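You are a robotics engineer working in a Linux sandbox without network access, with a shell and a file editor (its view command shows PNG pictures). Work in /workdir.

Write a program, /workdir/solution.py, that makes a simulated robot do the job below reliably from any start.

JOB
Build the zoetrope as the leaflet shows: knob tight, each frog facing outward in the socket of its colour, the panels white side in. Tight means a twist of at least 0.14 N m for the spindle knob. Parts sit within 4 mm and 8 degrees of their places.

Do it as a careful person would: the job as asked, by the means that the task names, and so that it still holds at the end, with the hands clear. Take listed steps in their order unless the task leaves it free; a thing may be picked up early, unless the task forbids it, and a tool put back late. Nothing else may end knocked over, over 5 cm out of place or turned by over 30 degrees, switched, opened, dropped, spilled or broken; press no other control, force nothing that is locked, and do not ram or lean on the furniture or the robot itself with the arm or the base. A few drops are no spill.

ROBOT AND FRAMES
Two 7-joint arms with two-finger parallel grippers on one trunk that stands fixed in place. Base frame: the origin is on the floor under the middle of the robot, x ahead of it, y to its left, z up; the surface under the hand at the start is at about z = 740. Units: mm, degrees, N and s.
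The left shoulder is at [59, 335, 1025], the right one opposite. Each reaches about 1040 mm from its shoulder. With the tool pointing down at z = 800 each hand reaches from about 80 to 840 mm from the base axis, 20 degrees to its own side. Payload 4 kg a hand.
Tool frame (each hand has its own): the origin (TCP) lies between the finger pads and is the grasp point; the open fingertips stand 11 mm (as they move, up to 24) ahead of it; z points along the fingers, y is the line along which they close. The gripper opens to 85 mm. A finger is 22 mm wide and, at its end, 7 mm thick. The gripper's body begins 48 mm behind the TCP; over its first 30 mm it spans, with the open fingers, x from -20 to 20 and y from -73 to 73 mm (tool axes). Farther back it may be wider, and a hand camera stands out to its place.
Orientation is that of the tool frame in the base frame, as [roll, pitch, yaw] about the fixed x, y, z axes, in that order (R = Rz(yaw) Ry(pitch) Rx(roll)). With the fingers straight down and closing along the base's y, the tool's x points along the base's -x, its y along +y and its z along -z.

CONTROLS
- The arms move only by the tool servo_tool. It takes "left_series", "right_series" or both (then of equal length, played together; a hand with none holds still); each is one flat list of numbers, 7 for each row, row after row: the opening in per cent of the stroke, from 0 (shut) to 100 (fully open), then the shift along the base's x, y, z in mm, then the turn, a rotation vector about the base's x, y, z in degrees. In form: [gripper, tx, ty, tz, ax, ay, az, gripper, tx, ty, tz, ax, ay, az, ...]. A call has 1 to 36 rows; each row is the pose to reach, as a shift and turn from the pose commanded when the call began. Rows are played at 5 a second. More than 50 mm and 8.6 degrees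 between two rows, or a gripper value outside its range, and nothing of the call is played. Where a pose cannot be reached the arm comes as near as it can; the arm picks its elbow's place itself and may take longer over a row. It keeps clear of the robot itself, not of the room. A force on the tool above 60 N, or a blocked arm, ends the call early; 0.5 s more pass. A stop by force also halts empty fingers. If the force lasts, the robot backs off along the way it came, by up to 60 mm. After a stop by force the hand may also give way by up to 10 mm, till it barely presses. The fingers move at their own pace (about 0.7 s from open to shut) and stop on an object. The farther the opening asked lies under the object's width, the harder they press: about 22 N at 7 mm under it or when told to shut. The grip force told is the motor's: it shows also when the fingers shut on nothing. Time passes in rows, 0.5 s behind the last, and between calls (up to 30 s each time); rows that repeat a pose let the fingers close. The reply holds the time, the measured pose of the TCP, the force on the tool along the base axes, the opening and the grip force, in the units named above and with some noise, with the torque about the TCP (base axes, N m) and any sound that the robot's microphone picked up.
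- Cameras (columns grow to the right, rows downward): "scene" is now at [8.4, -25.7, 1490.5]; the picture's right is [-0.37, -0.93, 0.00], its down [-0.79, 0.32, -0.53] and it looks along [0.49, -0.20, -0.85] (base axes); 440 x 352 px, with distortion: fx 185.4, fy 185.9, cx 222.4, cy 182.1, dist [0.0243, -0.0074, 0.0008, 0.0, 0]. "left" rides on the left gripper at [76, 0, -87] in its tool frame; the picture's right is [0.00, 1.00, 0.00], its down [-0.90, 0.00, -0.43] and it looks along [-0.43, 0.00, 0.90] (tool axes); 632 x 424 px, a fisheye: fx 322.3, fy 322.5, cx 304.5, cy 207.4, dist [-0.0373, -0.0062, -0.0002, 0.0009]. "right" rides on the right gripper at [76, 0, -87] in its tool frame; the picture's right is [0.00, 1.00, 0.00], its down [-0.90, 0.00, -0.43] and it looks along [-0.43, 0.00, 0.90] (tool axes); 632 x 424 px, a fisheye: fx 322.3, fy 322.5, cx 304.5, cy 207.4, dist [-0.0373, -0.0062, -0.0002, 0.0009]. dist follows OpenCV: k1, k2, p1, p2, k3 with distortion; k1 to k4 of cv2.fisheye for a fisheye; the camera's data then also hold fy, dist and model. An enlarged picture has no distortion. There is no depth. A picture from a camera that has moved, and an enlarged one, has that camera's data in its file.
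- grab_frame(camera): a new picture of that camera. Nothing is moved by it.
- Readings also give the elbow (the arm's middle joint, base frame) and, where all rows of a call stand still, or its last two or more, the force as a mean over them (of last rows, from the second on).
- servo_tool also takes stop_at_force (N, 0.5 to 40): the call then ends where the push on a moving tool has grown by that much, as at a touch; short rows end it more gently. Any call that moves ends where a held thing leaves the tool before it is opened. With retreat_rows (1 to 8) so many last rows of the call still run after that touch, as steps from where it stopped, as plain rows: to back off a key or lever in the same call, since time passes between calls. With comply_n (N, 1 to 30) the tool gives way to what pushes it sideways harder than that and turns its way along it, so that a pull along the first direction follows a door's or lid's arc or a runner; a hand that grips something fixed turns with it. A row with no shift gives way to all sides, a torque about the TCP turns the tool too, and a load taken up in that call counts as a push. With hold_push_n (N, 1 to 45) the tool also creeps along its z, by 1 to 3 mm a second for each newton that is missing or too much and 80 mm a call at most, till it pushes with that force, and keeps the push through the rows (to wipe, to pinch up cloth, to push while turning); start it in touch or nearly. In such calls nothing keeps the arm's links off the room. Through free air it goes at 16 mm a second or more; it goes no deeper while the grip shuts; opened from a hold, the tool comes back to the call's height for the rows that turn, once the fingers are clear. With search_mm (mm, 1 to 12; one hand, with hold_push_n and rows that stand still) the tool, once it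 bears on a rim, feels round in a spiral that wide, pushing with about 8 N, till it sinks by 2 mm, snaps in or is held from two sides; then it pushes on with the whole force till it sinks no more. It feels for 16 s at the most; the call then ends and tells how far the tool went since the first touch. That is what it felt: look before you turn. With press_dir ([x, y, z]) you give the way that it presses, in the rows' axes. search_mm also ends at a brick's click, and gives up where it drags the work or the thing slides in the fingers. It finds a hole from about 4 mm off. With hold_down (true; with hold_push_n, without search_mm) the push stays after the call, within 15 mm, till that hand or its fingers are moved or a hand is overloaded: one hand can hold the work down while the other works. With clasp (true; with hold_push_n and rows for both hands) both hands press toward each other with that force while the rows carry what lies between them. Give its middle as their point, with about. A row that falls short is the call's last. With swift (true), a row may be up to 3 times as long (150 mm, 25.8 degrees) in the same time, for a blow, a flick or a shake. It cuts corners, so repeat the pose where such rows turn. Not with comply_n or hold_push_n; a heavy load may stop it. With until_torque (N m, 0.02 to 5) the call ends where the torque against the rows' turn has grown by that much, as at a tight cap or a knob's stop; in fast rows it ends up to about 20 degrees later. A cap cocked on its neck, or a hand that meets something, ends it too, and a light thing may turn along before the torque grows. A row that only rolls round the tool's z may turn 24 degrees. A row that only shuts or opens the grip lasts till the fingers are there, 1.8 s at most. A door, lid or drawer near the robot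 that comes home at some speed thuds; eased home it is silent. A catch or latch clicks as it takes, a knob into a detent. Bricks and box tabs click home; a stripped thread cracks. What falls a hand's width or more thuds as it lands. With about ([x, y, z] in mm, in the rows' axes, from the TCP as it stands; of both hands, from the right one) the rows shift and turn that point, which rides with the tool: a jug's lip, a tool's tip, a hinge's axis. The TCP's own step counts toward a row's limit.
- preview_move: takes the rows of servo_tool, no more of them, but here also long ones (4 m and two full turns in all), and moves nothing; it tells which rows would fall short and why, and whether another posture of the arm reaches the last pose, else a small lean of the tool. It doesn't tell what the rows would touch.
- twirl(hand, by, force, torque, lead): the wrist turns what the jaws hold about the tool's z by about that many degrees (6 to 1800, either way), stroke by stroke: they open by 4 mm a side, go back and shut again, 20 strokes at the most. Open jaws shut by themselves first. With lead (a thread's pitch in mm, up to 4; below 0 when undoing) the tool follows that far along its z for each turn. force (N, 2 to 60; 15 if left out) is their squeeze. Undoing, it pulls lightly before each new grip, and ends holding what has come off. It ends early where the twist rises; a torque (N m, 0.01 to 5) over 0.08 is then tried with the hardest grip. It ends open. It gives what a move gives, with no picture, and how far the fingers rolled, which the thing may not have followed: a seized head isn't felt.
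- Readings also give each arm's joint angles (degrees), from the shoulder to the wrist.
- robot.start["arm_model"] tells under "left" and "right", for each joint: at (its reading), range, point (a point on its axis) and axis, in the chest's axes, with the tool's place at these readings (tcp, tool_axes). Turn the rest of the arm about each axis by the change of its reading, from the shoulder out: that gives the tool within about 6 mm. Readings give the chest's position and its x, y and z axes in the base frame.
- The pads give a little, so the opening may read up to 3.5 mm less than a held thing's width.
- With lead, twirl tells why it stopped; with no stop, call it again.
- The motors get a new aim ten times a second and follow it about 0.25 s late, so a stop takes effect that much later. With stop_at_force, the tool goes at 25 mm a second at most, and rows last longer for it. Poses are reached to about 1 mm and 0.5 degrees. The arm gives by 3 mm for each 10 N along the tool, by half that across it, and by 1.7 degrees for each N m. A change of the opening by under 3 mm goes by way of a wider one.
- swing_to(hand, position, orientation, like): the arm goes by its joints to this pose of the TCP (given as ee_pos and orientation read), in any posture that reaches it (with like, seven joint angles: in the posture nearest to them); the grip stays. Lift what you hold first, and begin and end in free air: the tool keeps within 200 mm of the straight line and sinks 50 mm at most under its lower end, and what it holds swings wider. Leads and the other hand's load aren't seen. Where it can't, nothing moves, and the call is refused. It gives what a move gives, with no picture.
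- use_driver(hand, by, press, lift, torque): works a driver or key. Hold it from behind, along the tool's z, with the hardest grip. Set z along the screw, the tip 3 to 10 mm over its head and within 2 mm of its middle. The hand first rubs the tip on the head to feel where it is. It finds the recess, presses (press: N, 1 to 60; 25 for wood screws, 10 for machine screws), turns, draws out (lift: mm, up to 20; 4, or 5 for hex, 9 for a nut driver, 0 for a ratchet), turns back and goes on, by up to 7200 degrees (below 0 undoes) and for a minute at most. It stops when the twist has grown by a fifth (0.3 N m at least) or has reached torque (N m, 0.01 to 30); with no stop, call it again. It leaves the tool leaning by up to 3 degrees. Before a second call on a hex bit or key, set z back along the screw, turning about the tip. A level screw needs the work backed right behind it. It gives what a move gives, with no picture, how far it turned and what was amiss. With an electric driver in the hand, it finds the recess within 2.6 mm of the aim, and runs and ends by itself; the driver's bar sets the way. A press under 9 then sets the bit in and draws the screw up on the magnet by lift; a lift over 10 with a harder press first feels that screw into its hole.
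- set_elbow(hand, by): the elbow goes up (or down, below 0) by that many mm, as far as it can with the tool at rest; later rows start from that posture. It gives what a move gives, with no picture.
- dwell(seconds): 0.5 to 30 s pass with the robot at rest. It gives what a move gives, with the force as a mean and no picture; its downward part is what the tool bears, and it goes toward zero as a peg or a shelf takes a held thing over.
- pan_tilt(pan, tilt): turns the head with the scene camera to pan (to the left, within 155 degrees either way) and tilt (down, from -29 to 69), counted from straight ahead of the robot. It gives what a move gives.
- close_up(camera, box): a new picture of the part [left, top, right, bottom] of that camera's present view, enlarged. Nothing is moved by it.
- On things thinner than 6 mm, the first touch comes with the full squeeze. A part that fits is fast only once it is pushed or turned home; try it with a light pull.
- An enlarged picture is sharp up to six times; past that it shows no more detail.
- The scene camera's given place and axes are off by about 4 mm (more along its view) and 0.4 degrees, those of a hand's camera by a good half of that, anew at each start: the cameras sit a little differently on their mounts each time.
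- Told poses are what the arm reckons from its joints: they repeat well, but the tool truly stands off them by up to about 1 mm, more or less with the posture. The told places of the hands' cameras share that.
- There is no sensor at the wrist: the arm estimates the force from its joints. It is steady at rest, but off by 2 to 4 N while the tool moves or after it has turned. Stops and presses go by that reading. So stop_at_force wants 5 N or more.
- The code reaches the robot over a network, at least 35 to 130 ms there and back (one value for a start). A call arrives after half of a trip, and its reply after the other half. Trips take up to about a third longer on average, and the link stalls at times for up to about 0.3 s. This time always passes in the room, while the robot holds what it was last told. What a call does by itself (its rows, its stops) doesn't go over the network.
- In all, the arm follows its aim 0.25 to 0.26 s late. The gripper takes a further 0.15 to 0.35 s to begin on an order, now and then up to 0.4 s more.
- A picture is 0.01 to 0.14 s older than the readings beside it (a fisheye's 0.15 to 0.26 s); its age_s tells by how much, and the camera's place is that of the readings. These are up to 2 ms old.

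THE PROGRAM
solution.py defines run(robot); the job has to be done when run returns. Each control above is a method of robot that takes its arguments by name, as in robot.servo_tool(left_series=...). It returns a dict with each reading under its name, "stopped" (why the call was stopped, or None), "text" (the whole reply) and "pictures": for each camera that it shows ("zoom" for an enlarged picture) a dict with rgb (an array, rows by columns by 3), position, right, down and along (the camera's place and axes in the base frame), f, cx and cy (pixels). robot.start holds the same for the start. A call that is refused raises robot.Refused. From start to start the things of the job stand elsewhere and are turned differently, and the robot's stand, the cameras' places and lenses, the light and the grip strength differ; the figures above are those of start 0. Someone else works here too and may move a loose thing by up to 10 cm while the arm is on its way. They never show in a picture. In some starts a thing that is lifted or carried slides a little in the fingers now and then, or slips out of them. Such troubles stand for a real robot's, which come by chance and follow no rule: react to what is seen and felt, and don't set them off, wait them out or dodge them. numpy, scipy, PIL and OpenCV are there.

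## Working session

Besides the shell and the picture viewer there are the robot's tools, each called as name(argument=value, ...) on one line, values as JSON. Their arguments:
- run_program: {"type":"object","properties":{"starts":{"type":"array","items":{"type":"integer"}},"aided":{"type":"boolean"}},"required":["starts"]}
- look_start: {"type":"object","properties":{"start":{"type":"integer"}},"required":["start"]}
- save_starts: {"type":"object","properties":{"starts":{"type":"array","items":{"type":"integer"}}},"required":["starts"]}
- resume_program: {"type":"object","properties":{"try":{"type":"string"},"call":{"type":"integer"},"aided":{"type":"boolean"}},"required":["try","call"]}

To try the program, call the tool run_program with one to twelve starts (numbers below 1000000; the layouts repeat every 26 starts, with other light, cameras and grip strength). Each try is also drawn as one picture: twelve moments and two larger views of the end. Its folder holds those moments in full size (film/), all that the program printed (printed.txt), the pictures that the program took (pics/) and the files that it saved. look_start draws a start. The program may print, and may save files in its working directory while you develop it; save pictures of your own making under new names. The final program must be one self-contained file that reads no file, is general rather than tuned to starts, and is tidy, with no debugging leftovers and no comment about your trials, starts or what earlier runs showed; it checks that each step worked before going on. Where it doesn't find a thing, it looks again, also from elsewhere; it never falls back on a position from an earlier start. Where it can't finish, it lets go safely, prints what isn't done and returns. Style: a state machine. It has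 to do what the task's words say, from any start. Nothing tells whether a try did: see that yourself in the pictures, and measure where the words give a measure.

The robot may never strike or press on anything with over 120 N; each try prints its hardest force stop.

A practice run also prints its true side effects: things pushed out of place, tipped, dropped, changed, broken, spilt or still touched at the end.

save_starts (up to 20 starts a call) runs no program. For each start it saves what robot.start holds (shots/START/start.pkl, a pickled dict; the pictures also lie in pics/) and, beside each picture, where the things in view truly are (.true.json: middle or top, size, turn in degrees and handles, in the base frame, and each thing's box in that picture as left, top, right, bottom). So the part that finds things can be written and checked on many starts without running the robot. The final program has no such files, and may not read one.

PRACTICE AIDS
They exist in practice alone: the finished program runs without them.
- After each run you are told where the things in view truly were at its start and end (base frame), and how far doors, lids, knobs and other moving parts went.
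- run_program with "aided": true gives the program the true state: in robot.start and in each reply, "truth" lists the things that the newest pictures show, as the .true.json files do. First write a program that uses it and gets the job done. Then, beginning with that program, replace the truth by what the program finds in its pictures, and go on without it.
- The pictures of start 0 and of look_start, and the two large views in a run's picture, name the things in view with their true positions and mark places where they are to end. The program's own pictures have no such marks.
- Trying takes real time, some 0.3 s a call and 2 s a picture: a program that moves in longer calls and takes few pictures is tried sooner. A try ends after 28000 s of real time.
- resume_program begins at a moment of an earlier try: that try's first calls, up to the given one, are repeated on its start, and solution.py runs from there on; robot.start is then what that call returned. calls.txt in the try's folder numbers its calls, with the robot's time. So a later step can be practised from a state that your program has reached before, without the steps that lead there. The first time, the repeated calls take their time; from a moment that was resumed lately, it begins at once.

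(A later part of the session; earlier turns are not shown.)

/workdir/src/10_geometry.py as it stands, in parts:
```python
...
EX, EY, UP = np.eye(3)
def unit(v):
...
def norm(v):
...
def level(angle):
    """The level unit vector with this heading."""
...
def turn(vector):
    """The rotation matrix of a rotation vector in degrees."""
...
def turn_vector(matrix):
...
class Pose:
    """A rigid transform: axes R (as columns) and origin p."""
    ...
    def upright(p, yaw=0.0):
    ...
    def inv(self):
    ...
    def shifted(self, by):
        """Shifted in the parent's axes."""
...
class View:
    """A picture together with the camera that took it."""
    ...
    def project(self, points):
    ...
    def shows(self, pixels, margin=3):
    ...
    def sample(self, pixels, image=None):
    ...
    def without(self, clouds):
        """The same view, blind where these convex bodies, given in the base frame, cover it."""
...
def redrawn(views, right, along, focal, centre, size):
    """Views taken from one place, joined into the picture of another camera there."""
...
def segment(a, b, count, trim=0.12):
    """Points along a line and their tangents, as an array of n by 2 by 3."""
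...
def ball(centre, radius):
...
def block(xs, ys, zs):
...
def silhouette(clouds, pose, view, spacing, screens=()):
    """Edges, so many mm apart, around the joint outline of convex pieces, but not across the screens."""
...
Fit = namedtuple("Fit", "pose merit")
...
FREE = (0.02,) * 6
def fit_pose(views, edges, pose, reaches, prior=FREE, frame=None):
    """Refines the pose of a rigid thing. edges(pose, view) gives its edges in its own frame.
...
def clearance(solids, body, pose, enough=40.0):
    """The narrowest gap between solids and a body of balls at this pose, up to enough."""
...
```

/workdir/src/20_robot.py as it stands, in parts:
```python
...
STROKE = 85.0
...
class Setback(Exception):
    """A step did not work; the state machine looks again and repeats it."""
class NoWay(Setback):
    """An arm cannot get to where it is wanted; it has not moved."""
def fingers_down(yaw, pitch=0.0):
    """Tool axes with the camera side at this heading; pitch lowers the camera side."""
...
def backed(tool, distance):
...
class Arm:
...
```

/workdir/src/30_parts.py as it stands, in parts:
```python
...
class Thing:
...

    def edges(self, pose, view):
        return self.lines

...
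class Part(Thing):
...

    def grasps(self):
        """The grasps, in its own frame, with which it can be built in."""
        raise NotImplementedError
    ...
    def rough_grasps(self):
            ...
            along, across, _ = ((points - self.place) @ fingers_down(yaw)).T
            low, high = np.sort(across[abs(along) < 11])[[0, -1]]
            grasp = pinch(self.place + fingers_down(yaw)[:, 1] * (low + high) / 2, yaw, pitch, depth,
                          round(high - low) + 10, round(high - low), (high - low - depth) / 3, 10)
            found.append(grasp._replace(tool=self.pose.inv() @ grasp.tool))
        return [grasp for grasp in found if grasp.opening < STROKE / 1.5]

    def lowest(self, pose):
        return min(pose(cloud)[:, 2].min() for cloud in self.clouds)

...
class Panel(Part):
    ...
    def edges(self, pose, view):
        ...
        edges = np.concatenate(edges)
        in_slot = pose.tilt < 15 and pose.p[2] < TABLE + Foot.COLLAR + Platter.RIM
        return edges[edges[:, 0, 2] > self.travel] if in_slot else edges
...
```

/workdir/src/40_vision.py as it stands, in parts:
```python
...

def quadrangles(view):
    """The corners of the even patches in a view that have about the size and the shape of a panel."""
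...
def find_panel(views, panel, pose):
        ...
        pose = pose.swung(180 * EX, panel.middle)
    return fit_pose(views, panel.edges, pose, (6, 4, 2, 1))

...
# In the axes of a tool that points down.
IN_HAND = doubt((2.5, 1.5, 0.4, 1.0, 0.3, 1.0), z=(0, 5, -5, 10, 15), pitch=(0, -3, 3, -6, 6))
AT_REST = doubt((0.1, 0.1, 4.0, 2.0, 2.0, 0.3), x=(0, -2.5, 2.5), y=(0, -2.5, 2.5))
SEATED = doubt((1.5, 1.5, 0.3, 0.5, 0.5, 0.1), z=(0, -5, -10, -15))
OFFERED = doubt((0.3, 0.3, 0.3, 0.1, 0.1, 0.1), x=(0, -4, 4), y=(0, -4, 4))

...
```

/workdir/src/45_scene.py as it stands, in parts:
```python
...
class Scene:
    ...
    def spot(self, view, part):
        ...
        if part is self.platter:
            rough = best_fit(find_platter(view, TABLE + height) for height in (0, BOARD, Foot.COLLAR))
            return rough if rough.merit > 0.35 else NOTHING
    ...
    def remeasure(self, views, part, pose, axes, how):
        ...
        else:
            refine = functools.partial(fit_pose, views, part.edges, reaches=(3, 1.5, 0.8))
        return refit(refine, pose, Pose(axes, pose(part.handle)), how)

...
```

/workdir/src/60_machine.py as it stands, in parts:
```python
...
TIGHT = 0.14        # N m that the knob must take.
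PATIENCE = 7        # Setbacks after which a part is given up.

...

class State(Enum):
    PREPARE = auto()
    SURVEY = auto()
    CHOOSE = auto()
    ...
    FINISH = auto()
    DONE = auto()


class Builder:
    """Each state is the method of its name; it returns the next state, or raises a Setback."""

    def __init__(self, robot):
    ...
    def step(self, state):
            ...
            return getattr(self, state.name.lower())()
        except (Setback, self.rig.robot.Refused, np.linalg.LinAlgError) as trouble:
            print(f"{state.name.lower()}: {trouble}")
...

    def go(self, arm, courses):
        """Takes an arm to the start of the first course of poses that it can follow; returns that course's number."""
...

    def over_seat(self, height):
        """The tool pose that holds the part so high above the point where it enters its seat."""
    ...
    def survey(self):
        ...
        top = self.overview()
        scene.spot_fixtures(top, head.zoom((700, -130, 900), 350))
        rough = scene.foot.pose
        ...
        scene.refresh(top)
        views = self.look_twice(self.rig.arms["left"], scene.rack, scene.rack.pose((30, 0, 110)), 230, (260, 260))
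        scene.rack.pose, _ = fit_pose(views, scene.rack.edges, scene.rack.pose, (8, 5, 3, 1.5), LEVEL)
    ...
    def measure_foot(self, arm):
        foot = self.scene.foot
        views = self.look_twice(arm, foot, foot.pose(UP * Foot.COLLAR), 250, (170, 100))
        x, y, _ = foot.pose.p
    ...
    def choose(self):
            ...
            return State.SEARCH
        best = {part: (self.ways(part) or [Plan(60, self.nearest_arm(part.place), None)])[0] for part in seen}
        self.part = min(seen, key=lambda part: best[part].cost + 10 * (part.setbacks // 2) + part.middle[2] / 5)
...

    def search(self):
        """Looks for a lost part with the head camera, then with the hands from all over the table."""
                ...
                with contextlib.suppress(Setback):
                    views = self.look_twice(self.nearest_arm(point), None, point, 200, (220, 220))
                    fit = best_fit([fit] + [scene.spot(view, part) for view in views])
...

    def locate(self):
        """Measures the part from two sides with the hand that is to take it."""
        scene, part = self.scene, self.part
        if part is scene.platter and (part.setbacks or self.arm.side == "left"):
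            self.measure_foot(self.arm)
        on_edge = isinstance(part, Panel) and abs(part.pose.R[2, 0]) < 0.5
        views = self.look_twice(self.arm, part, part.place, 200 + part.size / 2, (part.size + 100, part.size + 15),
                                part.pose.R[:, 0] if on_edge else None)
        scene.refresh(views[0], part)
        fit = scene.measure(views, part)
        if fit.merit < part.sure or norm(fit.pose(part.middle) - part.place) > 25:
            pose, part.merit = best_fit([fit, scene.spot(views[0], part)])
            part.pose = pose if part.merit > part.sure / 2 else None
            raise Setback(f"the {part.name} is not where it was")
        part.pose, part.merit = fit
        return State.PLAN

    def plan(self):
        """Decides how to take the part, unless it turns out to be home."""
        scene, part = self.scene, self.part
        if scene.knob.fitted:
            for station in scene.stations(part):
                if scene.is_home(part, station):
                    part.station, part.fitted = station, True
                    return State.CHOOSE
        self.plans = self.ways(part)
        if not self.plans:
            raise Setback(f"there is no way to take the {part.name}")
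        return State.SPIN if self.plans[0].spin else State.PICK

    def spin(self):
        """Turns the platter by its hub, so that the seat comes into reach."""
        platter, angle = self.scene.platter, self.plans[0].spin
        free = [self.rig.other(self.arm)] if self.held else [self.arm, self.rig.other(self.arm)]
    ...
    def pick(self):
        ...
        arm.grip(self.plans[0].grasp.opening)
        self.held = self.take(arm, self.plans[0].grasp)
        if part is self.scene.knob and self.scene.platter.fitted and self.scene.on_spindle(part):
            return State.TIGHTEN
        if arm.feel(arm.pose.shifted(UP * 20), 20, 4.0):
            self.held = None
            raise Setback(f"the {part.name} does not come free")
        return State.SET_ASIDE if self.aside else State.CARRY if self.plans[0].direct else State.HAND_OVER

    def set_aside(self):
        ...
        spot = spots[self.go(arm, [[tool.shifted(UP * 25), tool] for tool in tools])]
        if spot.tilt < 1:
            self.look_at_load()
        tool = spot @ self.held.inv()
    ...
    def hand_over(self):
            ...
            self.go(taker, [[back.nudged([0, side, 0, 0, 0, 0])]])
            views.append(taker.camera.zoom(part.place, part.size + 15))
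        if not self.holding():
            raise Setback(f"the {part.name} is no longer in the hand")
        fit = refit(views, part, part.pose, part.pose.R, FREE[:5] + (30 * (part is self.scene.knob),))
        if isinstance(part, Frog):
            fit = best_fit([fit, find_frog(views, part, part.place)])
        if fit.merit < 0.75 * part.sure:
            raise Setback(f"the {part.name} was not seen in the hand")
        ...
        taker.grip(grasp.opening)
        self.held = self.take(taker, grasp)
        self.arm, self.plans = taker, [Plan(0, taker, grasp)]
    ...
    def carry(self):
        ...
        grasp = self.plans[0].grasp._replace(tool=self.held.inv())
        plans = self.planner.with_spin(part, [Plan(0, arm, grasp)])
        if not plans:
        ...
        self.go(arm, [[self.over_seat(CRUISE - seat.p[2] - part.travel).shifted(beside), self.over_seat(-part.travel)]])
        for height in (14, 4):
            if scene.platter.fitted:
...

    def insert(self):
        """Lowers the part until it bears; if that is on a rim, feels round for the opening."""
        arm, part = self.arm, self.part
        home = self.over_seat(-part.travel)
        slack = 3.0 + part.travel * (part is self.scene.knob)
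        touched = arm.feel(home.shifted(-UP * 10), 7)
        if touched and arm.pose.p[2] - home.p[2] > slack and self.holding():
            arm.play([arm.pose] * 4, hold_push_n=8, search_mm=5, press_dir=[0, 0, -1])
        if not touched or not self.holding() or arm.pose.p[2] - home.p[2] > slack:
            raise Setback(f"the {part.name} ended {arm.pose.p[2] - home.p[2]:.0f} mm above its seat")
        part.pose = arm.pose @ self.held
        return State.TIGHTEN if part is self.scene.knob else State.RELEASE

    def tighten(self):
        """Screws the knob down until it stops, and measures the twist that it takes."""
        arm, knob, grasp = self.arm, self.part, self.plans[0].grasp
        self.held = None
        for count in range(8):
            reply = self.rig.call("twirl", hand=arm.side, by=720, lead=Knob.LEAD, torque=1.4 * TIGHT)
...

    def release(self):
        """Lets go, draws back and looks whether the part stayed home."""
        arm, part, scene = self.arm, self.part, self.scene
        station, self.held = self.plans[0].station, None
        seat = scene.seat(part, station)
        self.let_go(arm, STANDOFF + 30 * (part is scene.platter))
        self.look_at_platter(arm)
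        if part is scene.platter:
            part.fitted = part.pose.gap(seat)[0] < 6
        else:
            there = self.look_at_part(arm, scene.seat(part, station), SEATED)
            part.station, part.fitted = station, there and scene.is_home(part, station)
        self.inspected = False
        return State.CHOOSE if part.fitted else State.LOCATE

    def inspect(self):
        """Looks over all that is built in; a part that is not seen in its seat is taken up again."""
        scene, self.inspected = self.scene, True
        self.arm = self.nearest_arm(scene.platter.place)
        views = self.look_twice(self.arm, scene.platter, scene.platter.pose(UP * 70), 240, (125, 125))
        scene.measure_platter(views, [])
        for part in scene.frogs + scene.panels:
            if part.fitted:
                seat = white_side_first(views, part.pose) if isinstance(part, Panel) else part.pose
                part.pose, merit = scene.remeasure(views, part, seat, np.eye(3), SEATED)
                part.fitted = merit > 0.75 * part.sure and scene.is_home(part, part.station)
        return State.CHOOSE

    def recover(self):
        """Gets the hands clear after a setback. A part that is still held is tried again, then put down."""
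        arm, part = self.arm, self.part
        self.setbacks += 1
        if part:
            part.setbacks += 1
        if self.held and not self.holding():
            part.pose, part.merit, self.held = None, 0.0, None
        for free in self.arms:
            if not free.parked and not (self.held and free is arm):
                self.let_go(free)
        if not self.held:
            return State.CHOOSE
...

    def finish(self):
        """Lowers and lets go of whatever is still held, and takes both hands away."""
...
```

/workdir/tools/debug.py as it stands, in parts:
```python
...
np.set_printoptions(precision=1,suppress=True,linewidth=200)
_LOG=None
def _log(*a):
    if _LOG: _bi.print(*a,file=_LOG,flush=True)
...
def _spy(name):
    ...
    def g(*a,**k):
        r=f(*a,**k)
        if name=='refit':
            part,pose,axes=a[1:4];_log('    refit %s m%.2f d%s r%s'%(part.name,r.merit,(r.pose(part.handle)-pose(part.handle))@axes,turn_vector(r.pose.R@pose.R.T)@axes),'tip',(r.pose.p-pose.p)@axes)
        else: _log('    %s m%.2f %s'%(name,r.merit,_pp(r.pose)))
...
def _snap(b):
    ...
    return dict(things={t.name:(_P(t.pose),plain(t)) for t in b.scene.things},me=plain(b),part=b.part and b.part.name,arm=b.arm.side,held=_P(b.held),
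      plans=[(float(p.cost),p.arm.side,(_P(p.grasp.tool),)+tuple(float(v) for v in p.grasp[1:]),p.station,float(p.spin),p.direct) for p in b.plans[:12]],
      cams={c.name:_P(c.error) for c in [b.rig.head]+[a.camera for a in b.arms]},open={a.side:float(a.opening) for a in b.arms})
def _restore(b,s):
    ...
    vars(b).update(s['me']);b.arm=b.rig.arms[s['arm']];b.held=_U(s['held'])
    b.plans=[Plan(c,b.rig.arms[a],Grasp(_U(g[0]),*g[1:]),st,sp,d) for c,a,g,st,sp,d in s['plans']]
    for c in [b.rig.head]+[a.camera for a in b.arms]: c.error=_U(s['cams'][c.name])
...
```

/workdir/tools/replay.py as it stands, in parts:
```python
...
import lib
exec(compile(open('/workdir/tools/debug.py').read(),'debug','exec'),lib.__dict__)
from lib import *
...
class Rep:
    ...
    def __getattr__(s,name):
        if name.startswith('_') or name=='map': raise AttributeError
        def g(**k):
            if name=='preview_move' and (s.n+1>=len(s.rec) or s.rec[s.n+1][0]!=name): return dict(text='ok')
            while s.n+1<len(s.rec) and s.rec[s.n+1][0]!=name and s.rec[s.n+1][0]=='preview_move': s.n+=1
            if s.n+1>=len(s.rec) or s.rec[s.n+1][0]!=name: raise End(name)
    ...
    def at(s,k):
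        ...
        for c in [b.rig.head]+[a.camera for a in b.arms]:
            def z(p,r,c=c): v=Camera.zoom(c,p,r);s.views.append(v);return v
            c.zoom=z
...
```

```bash
cd /workdir/tools && cat > /tmp/e5.py <<'P'
import sys; sys.path.insert(0,'/workdir/tools')
from ed import *
between('60','PATIENCE = 7','class State','''PATIENCE = 8        # Setbacks after which a part is given up.
SLACK = 4.0         # A part that bears on something within so much of its seat's bottom is taken to be in.


''')
sub('60','''        except (Setback, self.rig.robot.Refused, np.linalg.LinAlgError) as trouble:''','''        except (Setback, self.rig.robot.Refused) + MISREADINGS as trouble:''')
sub('60','''

class State(Enum):''','''MISREADINGS = (ValueError, IndexError, ArithmeticError, cv2.error)


class State(Enum):''')
between('60','    def go(self, arm, courses):','    def over_seat(','''    def load(self, arm):
        """The part that an arm holds and its pose in the tool frame, if any."""
        return (self.part, self.held) if self.held and arm is self.arm else ()

    def go(self, arm, courses):
        """Takes an arm to the start of the first course of poses that it can follow; returns that course's number."""
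        for number, course in enumerate(courses):
            rows = self.planner.route(arm, course[0], *self.load(arm))
            if rows and arm.can_follow(rows, course[1:]):
                arm.follow(rows)
                return number
        if arm.parked or not courses:
            raise NoWay(f"the {arm.side} arm finds no way")
        self.park(arm)
        return self.go(arm, courses)

    def park(self, arm):
        if not arm.parked:
            arm.follow(self.planner.route(arm, arm.park, *self.load(arm)) or arm.way_home())
        if arm.drift > 45:
            arm.swing(arm.park)

    def use(self, arm):
        """Makes room for an arm."""
        self.park(self.rig.other(arm))
        if arm.drift > 90:
            self.park(arm)

    def overview(self):
        """The table from the head camera, drawn as if seen from above at a pixel per mm."""
        for arm in self.arms:
            self.park(arm)
        tiles = [self.rig.head.zoom(block((x - 185, x + 185), (y - 185, y + 185), [TABLE]))
                 for x in (320, 680) for y in (-670, -320, 30, 380)]
        x, y, z = tiles[0].pose.p
        return redrawn(tiles, -EY, -UP, z - TABLE, (620 - y, 950 - x), (1470, 820))

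    def look_twice(self, arm, thing, point, distance, radii, baseline=None):
        """Two pictures of a point from a hand camera, showing so much around it."""
        self.use(arm)
        pairs = self.planner.viewpoints(arm, thing, point, distance, baseline)
        second = pairs[self.go(arm, pairs)][1]
        views = [arm.camera.zoom(ball(point, radii[0]))]
        arm.move(second)
        return views + [arm.camera.zoom(ball(point, radii[1]))]

    def nearest_arm(self, point):
        return min(self.arms, key=lambda arm: abs(norm((point - arm.shoulder)[:2]) - 430) + 80 * arm.parked)

    def look_at_platter(self, arm):
        platter = self.scene.platter
        view = arm.camera.zoom(platter.pose(platter.clouds[0]))
        load = self.part.clouds if self.load(arm) else []
        self.scene.measure_platter([view], [(arm.pose @ self.held)(cloud) for cloud in load])

    def look_at_part(self, arm, expected, how):
        """Measures the part near an expected pose; tells whether it is there."""
        part = self.part
        view = arm.camera.zoom(ball(expected(part.middle), part.size + 8))
        axes = fingers_down(arm.pose.yaw) if arm.pose.tilt > 135 else arm.pose.R
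        pose, merit = self.scene.remeasure([view], part, expected, axes, how)
        part.pose = pose if merit > 0.75 * part.sure else expected
        return merit > 0.75 * part.sure

    def look_at_load(self):
        """Measures how the part sits in the hand."""
        arm, part = self.arm, self.part
        if not self.holding():
            raise Setback(f"the {part.name} is no longer in the hand")
        self.look_at_part(arm, arm.pose @ self.held, IN_HAND)
        self.held = arm.pose.inv() @ part.pose

    def holding(self):
        return self.held is not None and self.arm.width > 0.4 * self.plans[0].grasp.width

    def take(self, arm, grasp, how):
        """From the standoff: looks at the part once more, closes in and grips. Returns its pose in the tool frame."""
        part, place = self.part, self.part.place
        if not self.look_at_part(arm, part.pose, how) or norm(part.place - place) > 6:
            raise Setback(f"the {part.name} is not where it was")
        tool = part.pose @ grasp.tool
        arm.move(backed(tool, 0.7 * STANDOFF), 8)
        if arm.feel(backed(tool, 5), 8, 4.0):
            raise Setback(f"the fingers met something on the way to the {part.name}")
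        if arm.feel(tool, 8):
            arm.move(backed(arm.pose, 1.5))
        arm.grip(0)
        if abs(arm.width - grasp.width) > grasp.leeway:
            raise Setback(f"the fingers shut to {arm.width:.0f} mm, which is not the {part.name}")
        off = arm.pose.inv() @ tool
        return Pose(turn(turn_vector(off.R) * EY), off.p * (1, 0, 1)) @ grasp.tool.inv()

    def let_go(self, arm, distance=STANDOFF):
        if arm.opening < arm.width - 1:
            arm.grip(arm.width + PLAY)
        arm.move(backed(arm.pose, distance), 10)

''')
sub('60','head.zoom((700, -130, 900), 350)','head.zoom(ball((700, -130, 900), 370))')
sub('60','230, (260, 260))','230, (190, 190))')
sub('60','250, (170, 100))','250, (150, 100))')
sub('60','200, (220, 220))','200, (160, 160))')
between('60','        best = {part: (self.ways','    def search(self):','''        best = {part: (planner.plans(part, self.aside) or [Plan(90, self.nearest_arm(part.place), None)])[0]
                for part in seen}
        self.part = min(seen, key=lambda part: best[part].cost + 15 * (part.setbacks // 3) + part.middle[2])
        self.arm = best[self.part].arm
        return State.LOCATE

''')
between('60','    def locate(self):','    def spin(self):','''    def locate(self):
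        """Measures the part from two sides with the hand that is to take it; it may turn out to be home."""
        scene, part = self.scene, self.part
        if part is scene.platter and not scene.on_spindle(part) and (part.setbacks or self.arm.side == "left"):
            self.measure_foot(self.arm)
        on_edge = isinstance(part, Panel) and abs(part.pose.R[2, 0]) < 0.5
        views = self.look_twice(self.arm, part, part.place, 200 + part.size / 2, (part.size / 2 + 115, part.size + 15),
                                level(part.pose.yaw) if on_edge else None)
        scene.refresh(views[0], part)
        if scene.near_platter(part):
            self.look_at_platter(self.arm)
            nearest = min(scene.stations(part), key=lambda station: norm(scene.seat(part, station).p - part.place))
            if part is not scene.knob and scene.check_seat(views, part, nearest):
                return State.CHOOSE
        fit = scene.measure(views, part)
        if fit.merit < part.sure or norm(fit.pose(part.middle) - part.place) > 25:
            pose, part.merit = best_fit([fit, scene.spot(views[0], part)])
            part.pose = pose if part.merit > part.sure / 2 else None
            raise Setback(f"the {part.name} is not where it was")
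        part.pose, part.merit = fit
        if part is scene.platter and scene.is_home(part, None):
            part.fitted = True
            return State.CHOOSE
        return State.PLAN

    def plan(self):
        """Decides how to take the part."""
        self.plans = self.planner.plans(self.part, self.aside)
        if not self.plans:
            raise Setback(f"there is no way to take the {self.part.name}")
        return State.SPIN if self.plans[0].spin else State.PICK

''')
sub('60','self.held = self.take(arm, self.plans[0].grasp)','self.held = self.take(arm, self.plans[0].grasp, AT_REST)')
sub('60','''        return State.SET_ASIDE if self.aside else State.CARRY if self.plans[0].direct else State.HAND_OVER
''','''        return AFTER_PICK[self.plans[0].way]
''')
sub('60','''    DONE = auto()

''','''    DONE = auto()


AFTER_PICK = {Way.DIRECT: State.CARRY, Way.HANDED: State.HAND_OVER, Way.ASIDE: State.SET_ASIDE}

''')
sub('60','''        if arm.feel(arm.pose.shifted(UP * 20), 20, 4.0):
            self.held = None''','''        if arm.feel(arm.pose.shifted(UP * 20), 20, 4.0):
            self.held = None if self.holding() else self.held''')
sub('60','        if spot.tilt < 1:\n','        if spot.tilt < 10:\n            spot = Pose.upright(spot.p, spot.yaw)\n')
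sub('60','taker.camera.zoom(part.place, part.size + 15)','taker.camera.zoom(ball(part.place, part.size + 15))')
between('60','        fit = refit(views, part, part.pose, part.pose.R','        if fit.merit < 0.75','''        fit = self.scene.remeasure(views, part, part.pose, taker.pose.R, OFFERED)
        if isinstance(part, Frog) and fit.merit < 0.85:
            fit = best_fit([fit, find_frog(self.scene.sightings(views, part, part.place))])
''')
sub('60','self.held = self.take(taker, grasp)','self.held = self.take(taker, grasp, MEASURED)')
sub('40','''OFFERED = doubt''','''MEASURED = doubt((1.5, 1.5, 1.5, 2.0, 2.0, 0.5))
OFFERED = doubt''')
sub('60','self.planner.with_spin(part, [Plan(0, arm, grasp)])','self.planner.with_spin(part, [Plan(0, arm, grasp)], 2.0)')
sub('60','for height in (14, 4):','for height in (14, 6):')
between('60','    def insert(self):','    def tighten(self):','''    def insert(self):
        """Lowers the part, in short steps at first, until it bears on the bottom of its seat."""
        arm, part = self.arm, self.part
        seat, bottom = self.scene.seat(part, self.plans[0].station), self.over_seat(-part.travel - 8)
        slack = SLACK + part.travel * (part is self.scene.knob)
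        for height in (3.5, 1.0):
            arm.feel(self.over_seat(height), 7)
        heights = [np.inf]
        while len(heights) < 2 or slack < heights[-1] < heights[-2] - 1:
            if not arm.feel(bottom, 7, max(1.0, part.travel / 25)):
                raise Setback(f"the {part.name} found nothing to bear on")
            heights.append((arm.pose @ self.held).p[2] - seat.p[2])
        self.look_at_load()
        if part.pose.p[2] - seat.p[2] > slack:
            raise Setback(f"the {part.name} ended {part.pose.p[2] - seat.p[2]:.0f} mm above its seat")
        return State.TIGHTEN if part is self.scene.knob else State.RELEASE

''')
between('60','    def release(self):','    def finish(self):','''    def release(self):
        """Lets go, draws back and looks whether the part stayed home."""
        arm, part, scene = self.arm, self.part, self.scene
        self.held, self.inspected = None, False
        self.let_go(arm, STANDOFF + 30 * (part is scene.platter))
        if part is not scene.platter:
            self.look_at_platter(arm)
        if not scene.check_seat([arm.camera.zoom(ball(part.place, part.size + 8))], part, self.plans[0].station):
            raise Setback(f"the {part.name} is not seen in its seat")
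        scene.place_platter(Pose.upright(scene.platter.pose.p, scene.platter.pose.yaw))
        return State.CHOOSE

    def inspect(self):
        """Looks over all that is built in; a part that is not seen in its seat is taken up again."""
        scene, self.inspected = self.scene, True
        self.arm = self.nearest_arm(scene.platter.place)
        views = self.look_twice(self.arm, scene.platter, scene.platter.pose(UP * 70), 240, (125, 125))
        scene.measure_platter(views, [])
        for part in scene.frogs + scene.panels:
            if part.fitted and not scene.check_seat(views, part, part.station):
                print(f"inspect: the {part.name} is not seen in its seat")
                part.setbacks += 1
        return State.CHOOSE

    def recover(self):
        """Gets the hands clear after a setback. A part that is still held is tried again, then put down."""
        arm, part = self.arm, self.part
        self.setbacks += 1
        if part:
            part.setbacks += 1
        if self.held and not self.holding():
            part.pose, part.merit, self.held = None, 0.0, None
        for free in self.arms:
            if not free.parked and not self.load(free):
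                self.let_go(free, STANDOFF * (free.pose.p[2] < CRUISE + 180))
        if not self.held:
            return State.SEARCH if part and not part.pose and part.setbacks < PATIENCE else State.CHOOSE
        if part.setbacks > PATIENCE + 2:
            return State.FINISH
        arm.move(raised(arm.pose, laden(arm.width, part, self.held), CRUISE), 10)
        if part is self.scene.platter or part.setbacks >= PATIENCE or int(part.setbacks) % 4 == 3:
            return State.SET_ASIDE
        return AFTER_PICK[self.plans[0].way]

''')
# debug
D='/workdir/tools/debug.py'
sub(D,'''        if name=='refit':
            part,pose,axes=a[1:4];_log('    refit %s m%.2f d%s r%s'%(part.name,r.merit,(r.pose(part.handle)-pose(part.handle))@axes,turn_vector(r.pose.R@pose.R.T)@axes),'tip',(r.pose.p-pose.p)@axes)''',
'''        if name=='refit':
            pose,fr=a[1:3];axes=fr.R;_log('    refit m%.2f d%s r%s'%(r.merit,((r.pose@pose.inv())(fr.p)-fr.p)@axes,turn_vector(r.pose.R@pose.R.T)@axes),'tip',(r.pose.p-pose.p)@axes)''')
sub(D,'p.station,float(p.spin),p.direct)','p.station,float(p.spin),p.way.name)')
sub(D,'Grasp(_U(g[0]),*g[1:]),st,sp,d)',"Grasp(_U(g[0]),*(g[1:]+(4.5,))[:4]),Way[d] if isinstance(d,str) else Way.DIRECT,st,sp)")
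sub(D,'_LOG=None\n','_LOG=None;MISREADINGS=()\n')
sub('/workdir/tools/replay.py','def z(p,r,c=c): v=Camera.zoom(c,p,r)','def z(p,c=c): v=Camera.zoom(c,p)')
P
python3 /tmp/e5.py; time python3 replay.py 19 20 210 211 170 176 32 6| cut -c1-150
```

```text
    refit m0.77 d[-0.4  1.1 -0. ] r[-0.   0.   0.1] tip [-0.4  1.2 -0. ]
210 PICK -> State.CARRY [288.9 297.6 751.6] y0.9 t0.1
    refit m0.95 d[0.  0.2 5.3] r[0.  0.5 0.2] tip [0.8 0.2 5.3]
211 CARRY -> end at servo_tool [539.2 -171.5 844.4] y151.0 t0.6
    refit m0.97 d[0.  0.1 1.6] r[-0.2  0.3  0.1] tip [0.5 0.4 1.6]
    refit m0.94 d[ 0.2 -0.  -3.4] r[ 0.1  0.1 -0.2] tip [ 0.3 -0.1 -3.4]
!! carry: the left arm stopped in row 10 (left hand): the force on the tool changed by as much as was asked; the commanded pose now lies on the row's 
170 CARRY -> State.RECOVER [314.0 -57.6 809.8] y-23.7 t0.6
    refit m0.88 d[-0.1  0.  -4.7] r[-0.  -8.5  0. ] tip [-13.6   0.1  -5.7]
176 CARRY -> end at servo_tool [323.4 -40.3 856.1] y-27.2 t8.4
    refit m0.93 d[-0.1  0.  -0.5] r[-0.7 -0.4  0.2] tip [-0.5  0.6 -0.5]
    refit m0.93 d[-0.1  0.7  1.8] r[-0.6 -1.7  0.3] tip [-1.5  1.2  1.8]
!! carry: the left arm stopped in row 11 (left hand): the force on the tool changed by as much as was asked; the commanded pose now lies on the row's 
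32 CARRY -> State.RECOVER [364.3 -131.7 802.5] y-162.7 t2.4
    refit m0.90 d[ 0.2 -0.2  4. ] r[-0.1 -0.1  0.2] tip [ 0.1 -0.2  4. ]
6 CARRY -> end at servo_tool [427.5 -108.3 845.9] y107.8 t0.2
real	0m8.675s
user	0m8.762s
sys	0m0.262s
```

```bash
cd /workdir/tools && cat > p2.py <<'P'
from replay import *
R=Rep(19,20);ims=[];lb=[]
for k,dz in((211,13.8),(170,8.4),(183,0),(160,0)):
    b,st=R.at(k);n=R.snaps[k][1];rd=dict(b.rig.reading);c=0
    for i in range(n+1,R.snaps[k+1][1]+1):
        x=R.rec[i]
        if x[0]=='servo_tool': b.rig.reading.update(x[2])
        if x[0]=='close_up':
            c+=1
            if c%2: continue
            v=View(R.full(i)['pictures']['zoom'],b.arm.camera.error).without(b.arm.clouds)
            P0=b.arm.pose@b.held;Pt=P0.shifted(-UP*dz)
            f=b.scene.remeasure([v],b.part,P0,fingers_down(b.arm.pose.yaw),IN_HAND)
            print('  at truth',fit_pose([v],b.part.edges,Pt,(3,1.5,.8),IN_HAND.prior,Pose(b.arm.pose.R,Pt(b.part.handle))).merit)
            im=(255*(v.rgb/255)**.5).astype(np.uint8);im[cv2.morphologyEx(v.blind,cv2.MORPH_GRADIENT,np.ones((2,2),np.uint8))>0]=(255,0,255)
            draw(v,P0(Panel.CORNERS),im,(255,0,0),2);draw(v,Pt(Panel.CORNERS),im,(0,255,0),2);draw(v,f.pose(Panel.CORNERS),im,(0,255,255),1.5)
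            u=int(v.project(P0.p)[0]);ims.append(im[:,u-70:u+70]);lb.append(k)
sheet('a',ims,8,1.2,lb)
P
python3 p2.py
```

```text
    refit m0.95 d[0.  0.2 5.3] r[0.  0.5 0.2] tip [0.8 0.2 5.3]
  at truth 1.0
    refit m0.95 d[-0.   0.1  4.9] r[0.1 0.8 0.1] tip [ 1.3 -0.1  4.9]
  at truth 1.0
    refit m0.97 d[0.  0.1 1.6] r[-0.2  0.3  0.1] tip [0.5 0.4 1.6]
  at truth 1.0
    refit m1.00 d[0.  0.  7.3] r[-0.1 -0.8  0. ] tip [-1.2  0.1  7.2]
  at truth 1.0
    refit m0.93 d[-0.   0.1  0.4] r[ 0.1 -0.  -0.1] tip [-0.  -0.   0.4]
  at truth 0.8666666666666667
    refit m1.00 d[-0.   0.2  0.1] r[0.1 0.1 0. ] tip [ 0.1 -0.   0.1]
  at truth 1.0
    refit m0.95 d[-0.   0.7 -1.2] r[ 0.  -0.1 -0.1] tip [-0.2  0.7 -1.2]
  at truth 0.9325842696629213
    refit m1.00 d[-0.   0.1 -1.4] r[ 0.  -0.3 -0.1] tip [-0.4  0.1 -1.4]
  at truth 1.0
```

View /workdir/pics/a.png

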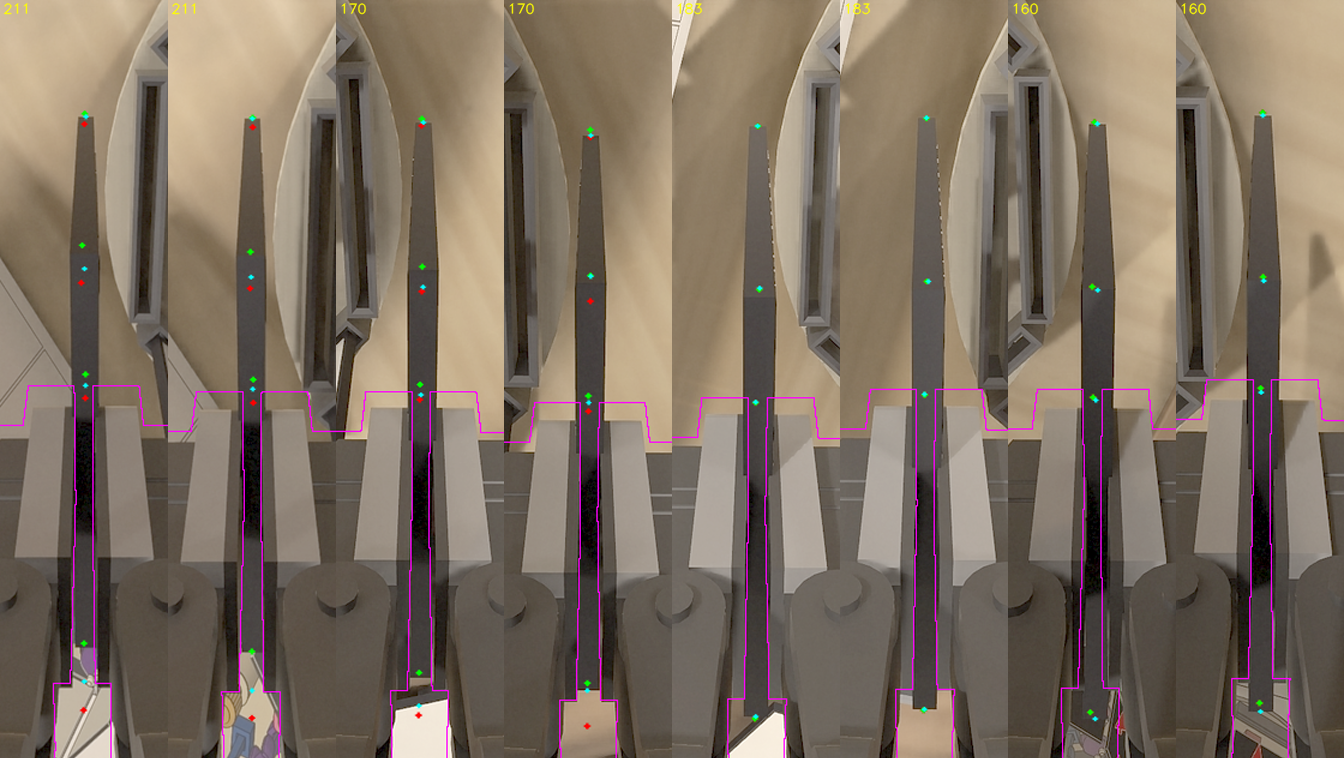

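```bash
cd /workdir/tools && cat > /tmp/e6.py <<'P'
import sys; sys.path.insert(0,'/workdir/tools')
from ed import *
between('30','    def edges(self, pose, view):\n        """Seen edge on','        in_slot =','''    def profile(self, eye):
        """The corners that show, in their order, from a point in its plane; none from any other point."""
        if abs(unit(eye - self.middle)[0]) > 0.1:
            return []
        corners = self.CORNERS[np.argsort(np.cross(unit(self.CORNERS - eye), self.middle - eye)[:, 0])]
        return corners[((eye - corners) * (corners - self.middle) > 0).any(1)]

    def edges(self, pose, view):
        """Seen edge on, its corners count much; what a slot hides is left out."""
        eye = pose.inv()(view.pose.p)
        edges = np.concatenate([silhouette(self.clouds, pose, view, 3.0)]
                               + [segment(corner - EX, corner + EX, 16) for corner in self.profile(eye)]
                               + [self.WHITE] * int(unit(eye - self.middle)[0] > 0.1))
''')
sub('40','''def quadrangles(view):''','''def refine_panel(views, panel, pose, reaches, prior=FREE, frame=None):
    """Fits a panel to the edges in the views. Where it is seen edge on, no other edge may cross it."""
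    pose, merit = fit_pose(views, panel.edges, pose, reaches, prior, frame)
    for view in views:
        corners = panel.profile(pose.inv()(view.pose.p))
        for start, end in zip(corners, corners[1:]):
            rim = np.linspace(start, end, 80)[2:-2]
            pixels = view.project(pose(rim[rim[:, 2] > panel.sunk(pose)]))
            logs = np.log(view.sample(pixels[view.shows(pixels)]) + 25)
            merit -= min(0.25, np.maximum(np.linalg.norm(np.diff(logs, axis=0), axis=1) - 0.15, 0).sum() / 2)
    return Fit(pose, merit)


def quadrangles(view):''')
between('30','        in_slot =','    def grasps(self):\n        return [pinch(self.handle','''        return edges[edges[:, 0, 2] > self.sunk(pose)]

''')
sub('30','''    def profile(self, eye):''','''    def sunk(self, pose):
        """Up to what height a slot may hide it."""
        return self.travel if pose.tilt < 15 and pose.p[2] < TABLE + Foot.COLLAR + Platter.RIM else -np.inf

    def profile(self, eye):''')
sub('30','"""Seen edge on, its corners count much; what a slot hides is left out."""','"""Seen edge on, its corners count much."""')
sub('40','return fit_pose(views, panel.edges, pose, (6, 4, 2, 1))','return refine_panel(views, panel, pose, (6, 4, 2, 1))')
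sub('45','''        else:
            refine = functools.partial(fit_pose''','''        elif isinstance(part, Panel):
            refine = functools.partial(refine_panel, views, part, reaches=(3, 1.5, 0.8))
        else:
            refine = functools.partial(fit_pose''')
sub('40','pitch=(0, -3, 3, -6, 6))','pitch=range(-9, 10, 3))')
sub('/workdir/tools/p2.py','fit_pose([v],b.part.edges,Pt','refine_panel([v],b.part,Pt')
sub('/workdir/tools/p2.py','(160,0)','(176,5)')
P
python3 /tmp/e6.py; time python3 p2.py
```

```text
    refit m0.59 d[ 0.   0.2 12.9] r[ 0.  -0.4  0.3] tip [-0.6  0.1 12.9]
  at truth 0.60046726
    refit m0.59 d[ 0.1  0.1 13.5] r[ 0.1 -0.1  0.1] tip [-0.2 -0.1 13.5]
  at truth 0.5990566
    refit m0.89 d[-0.1  0.1  7.5] r[-0.1 -0.3  0.1] tip [-0.6  0.3  7.5]
  at truth 0.8835853
    refit m0.72 d[-0.   0.   7.3] r[-0.1 -0.8  0. ] tip [-1.2  0.1  7.3]
  at truth 0.7240862
    refit m0.82 d[-0.1  0.1 -1.7] r[ 0.1  0.3 -0. ] tip [ 0.4 -0.1 -1.7]
  at truth 0.82724667
    refit m0.72 d[-0.   0.2  0.1] r[0.1 0.1 0. ] tip [ 0.1 -0.   0.1]
  at truth 0.7251992
    refit m0.54 d[ 0.4 -0.   1.7] r[-0.  -9.7  0.1] tip [-15.1   0.    0.4]
  at truth 0.05220814
    refit m0.60 d[ 0.5 -0.1  1.3] r[ 0.  -9.9  0.1] tip [-15.4  -0.1   0.2]
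  at truth 0.030947387
real	0m8.916s
user	0m8.970s
sys	0m0.128s
```

```bash
cd /workdir/tools && cat > /tmp/e7.py <<'P'
import sys; sys.path.insert(0,'/workdir/tools')
from ed import *
between('40','        corners = panel.profile(','    return Fit(pose, merit)','''        corners = panel.profile(pose.inv()(view.pose.p))
        if len(corners):
            start, end = view.project(pose(np.maximum(corners[[0, -1]], (-np.inf, -np.inf, panel.sunk(pose)))))
            pixels = np.linspace(start, end, 10 + int(min(norm(end - start), 999)))[4:-4]
            logs = np.log(view.sample(pixels[view.shows(pixels)]) + 25)
            merit -= min(0.3, np.maximum(np.linalg.norm(np.diff(logs, axis=0), axis=1) - 0.1, 0).sum() / 2)
''')
P
python3 /tmp/e7.py; time python3 p2.py
```

```text
    refit m0.84 d[ 0.   0.2 12.9] r[ 0.  -0.4  0.3] tip [-0.6  0.1 12.9]
  at truth 0.84292245
    refit m0.81 d[ 0.1  0.1 13.5] r[ 0.1 -0.1  0.1] tip [-0.2 -0.1 13.5]
  at truth 0.81559694
    refit m1.00 d[-0.1  0.1  7.5] r[-0.1 -0.3  0.1] tip [-0.6  0.3  7.5]
  at truth 0.9964987
    refit m0.82 d[-0.   0.   7.3] r[-0.1 -0.8  0. ] tip [-1.2  0.1  7.3]
  at truth 0.82978725
    refit m0.78 d[0.2 0.1 0.5] r[ 0.1 -0.2 -0.1] tip [-0.2 -0.   0.5]
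  at truth 0.70727116
    refit m0.84 d[-0.   0.2  0.1] r[0.1 0.1 0. ] tip [ 0.1 -0.   0.1]
  at truth 0.85046726
    refit m0.74 d[ 0.4 -0.   1.7] r[-0.  -9.7  0.1] tip [-15.1   0.    0.4]
  at truth 0.21566594
    refit m0.78 d[-0.2 -0.1  1.6] r[ 0.1 -9.5  0.1] tip [-15.4  -0.1   0.7]
  at truth 0.15980637
real	0m7.396s
user	0m7.462s
sys	0m0.128s
```

```bash
cd /workdir/tools && python3 replay.py 19 3 1 2 3 4 8 10 16 17 18 19 23 2>&1 | cut -c1-150; python3 replay.py 19 1 3 2>&1 | cut -c1-150;  python3 replay.py 19 16 3 2>&1 | cut -c1-150; grep -n "INSPECT" ../runs/019_start3/trace.txt | head -3
```

```text
/workdir/src/20_robot.py:31: RuntimeWarning: invalid value encountered in sqrt
  return np.sqrt(57.15 ** 2 - (width / 2 - 5) ** 2) - 32.4
    find_fixture m1.00 [752.8 -152.0 740.0] y4.4 t0.0
    find_fixture m0.80 [573.9 -168.4 740.0] y0.0 t0.0
    find_fixture m0.51 [550.7 255.1 740.0] y-0.0 t0.0
    find_fixture m0.36 [578.0 -165.6 740.0] y0.0 t0.0
    find_fixture m0.67 [557.1 -445.4 740.0] y2.7 t0.0
1 SURVEY -> State.CHOOSE 
2 CHOOSE -> State.LOCATE [635.8 -553.7 740.0] y171.0 t0.0
3 LOCATE -> State.PLAN [628.9 -550.9 751.7] y170.6 t0.3
4 PLAN -> State.PICK [628.9 -550.9 750.5] y170.6 t0.3
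    refit m0.73 d[0.  0.2 2.2] r[ 0.3 -0.1  0. ] tip [-0.   0.1  2.2]
8 RELEASE -> State.CHOOSE [578.0 -166.1 771.0] y170.6 t0.0
10 LOCATE -> State.PLAN [411.0 -464.6 750.5] y0.0 t0.0
    refit m0.88 d[-0.4  0.4 -0.8] r[ 0.   0.3 -0.6] tip [-0.3  0.4 -0.8]
16 RELEASE -> State.CHOOSE [577.6 -165.7 812.1] y69.1 t0.0
17 CHOOSE -> State.LOCATE [541.1 -6.5 740.0] y-93.9 t0.0
18 LOCATE -> State.PLAN [540.5 -5.3 740.0] y-93.1 t0.0
19 PLAN -> State.PICK [540.5 -5.3 739.9] y-93.1 t0.0
    refit m0.98 d[-0.3  0.4 -1.3] r[-0.4 -0.6 -0.9] tip [-0.6  0.6 -1.3]
23 RELEASE -> State.CHOOSE [513.4 -153.5 776.7] y169.0 t0.0
3 LOCATE -> State.PLAN [590.1 63.1 756.0] y-85.7 t92.3
3 LOCATE -> State.PLAN [356.0 -657.8 752.5] y-157.8 t0.7
574:== 102 INSPECT  right t913.2 w1006  
1103:== 221 INSPECT  left t1428.2 w1806  
```

```bash
cd /workdir/tools && python3 -W error replay.py 19 3 1 2 3 4 8 10 16 17 18 19 23 2>&1 | tail -22 | cut -c1-150;  python3 replay.py 19 3 102 221 2>&1 | cut -c1-150
```

```text
  File "/workdir/tools/replay.py", line 45, in step
    try: r=b.step(st)
           ~~~~~~^^^^
  File "/workdir/src/60_machine.py", line 59, in step
    return getattr(self, state.name.lower())()
           ~~~~~~~~~~~~~~~~~~~~~~~~~~~~~~~~~^^
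  File "/workdir/src/60_machine.py", line 247, in choose
    best = {part: (planner.plans(part, self.aside) or [Plan(90, self.nearest_arm(part.place), None)])[0]
                   ~~~~~~~~~~~~~^^^^^^^^^^^^^^^^^^
  File "/workdir/src/50_plan.py", line 149, in plans
    or then(Way.ASIDE, 40, self.picks(part, part.rough_grasps())))
                                            ~~~~~~~~~~~~~~~~~^^
  File "/workdir/src/30_parts.py", line 110, in rough_grasps
    grasp = pinch(self.place + fingers_down(yaw)[:, 1] * (low + high) / 2, yaw, pitch, depth,
                  round(high - low) + 10, round(high - low), (high - low - depth) / 3, 10)
  File "/workdir/src/30_parts.py", line 14, in pinch
    return Grasp(Pose(axes, np.add(point, axes[:, 2] * (depth - tip_ahead(width)))), opening, width, cost, leeway)
                                                                ~~~~~~~~~^^^^^^^
  File "/workdir/src/20_robot.py", line 31, in tip_ahead
    return np.sqrt(57.15 ** 2 - (width / 2 - 5) ** 2) - 32.4
           ~~~~~~~^^^^^^^^^^^^^^^^^^^^^^^^^^^^^^^^^^^
RuntimeWarning: invalid value encountered in sqrt
102 INSPECT -> end at swing_to 
221 INSPECT -> end at swing_to 
```

```bash
cd /workdir/tools && cat > /tmp/e8.py <<'P'
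import sys; sys.path.insert(0,'/workdir/tools')
from ed import *
between('30','            low, high = np.sort(across','    def lowest(','''            low, high = np.sort(across[abs(along) < 11])[[0, -1]]
            middle, width = self.place + fingers_down(yaw)[:, 1] * (low + high) / 2, round(high - low)
            if width < STROKE / 2:
                grasp = pinch(middle, yaw, pitch, depth, width + 10, width, (width - depth) / 3, 10)
                found.append(grasp._replace(tool=self.pose.inv() @ grasp.tool))
        return found

''')
sub('/workdir/tools/replay.py',"        def g(**k):\n","        def g(**k):\n            if name=='swing_to' and s.rec[s.n+1][0]!=name: return {}\n")
P
python3 /tmp/e8.py; python3 - <<'P'
import sys; sys.path.insert(0,'/workdir/tools')
from replay import *
R=Rep(19,3);b,st=R.at(2);p=b.scene.platter
pk=b.planner.picks(p,p.grasps(),24);print([(round(x.cost),x.arm.side) for x in pk])
a=b.rig.arms['right']
for g in p.grasps():
    t=p.pose@g.tool;print(a.room(t),a.room(backed(t,50)),clearance(b.scene.solids(p),gripper_body(g.opening),t,8))
print(b.planner.with_spin(p,pk,-0.5)[:1])
P
python3 replay.py 19 3 102 221 2>&1 | cut -c1-150
```

```text
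[]
11.362038376144227 11.362038376144213 5.229189681625563
33.86203837614421 33.86203837614421 5.2275070020553684
45.46014709296243 49.76391064170452 5.227205627844338
45.46014709296246 49.76391064170449 5.227549700549204
45.46014709296246 49.76391064170449 5.229189681625563
44.13796162385577 44.13796162385577 5.2275070020553684
21.637961623855766 21.637961623855766 5.227205627844338
-0.8620383761442412 -0.8620383761442412 5.227549700549204
[]
    refit m0.98 d[0.8 0.4 1.6] r[-0.4  0.8 -0.1] tip [1.2 0.6 1.6]
    refit m0.99 d[ 0.2 -0.5  0.7] r[ 0.1  0.3 -0.1] tip [ 0.4 -0.6  0.7]
    refit m1.02 d[-0.7 -0.7  1.1] r[ 0.8 -0.5  0. ] tip [-1.3 -1.4  1.1]
    refit m1.04 d[-1.  -0.1  0.4] r[ 1.  -1.   0.6] tip [-2.1 -1.3  0.4]
    refit m0.95 d[-1.2  0.5  0.4] r[-0.3 -0.8 -0.4] tip [-2.   0.8  0.4]
    refit m0.92 d[-0.5  1.5  0.8] r[-1.5 -0.7  0.2] tip [-1.1  2.7  0.9]
    refit m0.81 d[ 0.2  0.9 -0.4] r[-0.9  0.7  0.3] tip [ 0.6  1.4 -0.4]
102 INSPECT -> State.CHOOSE 
    refit m1.00 d[-0.1  0.2 -0.4] r[-0.8  0.5  0.5] tip [ 0.3  0.8 -0.4]
    refit m0.98 d[ 0.4 -0.   0.3] r[ 0.6  1.3 -0.1] tip [ 1.7 -0.6  0.3]
    refit m1.06 d[ 0.5 -0.3  0.2] r[1.1 1.1 0.4] tip [ 1.7 -1.5  0.2]
    refit m0.96 d[ 0.1 -0.7  0.5] r[ 1.2 -0.6 -0.6] tip [-0.5 -1.9  0.5]
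    refit m1.01 d[-0.4 -0.4 -0.2] r[ 0.6 -0.8 -0.1] tip [-1.  -0.9 -0.2]
    refit m0.71 d[ 0.  -0.1 -0.5] r[ 1.   1.  -0.3] tip [ 1.6 -1.6 -0.5]
    refit m0.80 d[-0.   0.4 -0.4] r[-0.4 -0.3  0. ] tip [-0.4  1.1 -0.4]
    refit m0.71 d[  0.1   0.1 -15. ] r[-0.2  0.7  1.9] tip [  1.3   0.5 -15. ]
!! inspect: the panel 3 is not seen in its seat
    refit m0.71 d[ 0.2  0.3 -0.3] r[-0.3  0.3  0.1] tip [ 0.7  0.8 -0.3]
    refit m0.74 d[-0.1  0.2  0.8] r[0.4 0.4 0.1] tip [ 0.6 -0.4  0.8]
    refit m0.65 d[ 0.  -0.2  1. ] r[-0.3 -0.3 -0.3] tip [-0.5  0.3  1. ]
    refit m0.78 d[ 0.3 -0.   0.3] r[0.  0.5 0. ] tip [ 1.  -0.   0.3]
    refit m0.55 d[ 0.2 -0.7  2.4] r[-0.8 -0.6  0.1] tip [-0.8  0.7  2.4]
221 INSPECT -> State.CHOOSE 
```

```bash
cd /workdir/tools && python3 - <<'P'
from ed import *
sub('45','rough = best_fit(find_platter(view, TABLE + height) for height in (0, BOARD, Foot.COLLAR))','rough = find_platter(view, TABLE + BOARD)')
P
cd /workdir && echo "_TMAX=1900" | tools/exp.sh
```

```text
(no output)
```

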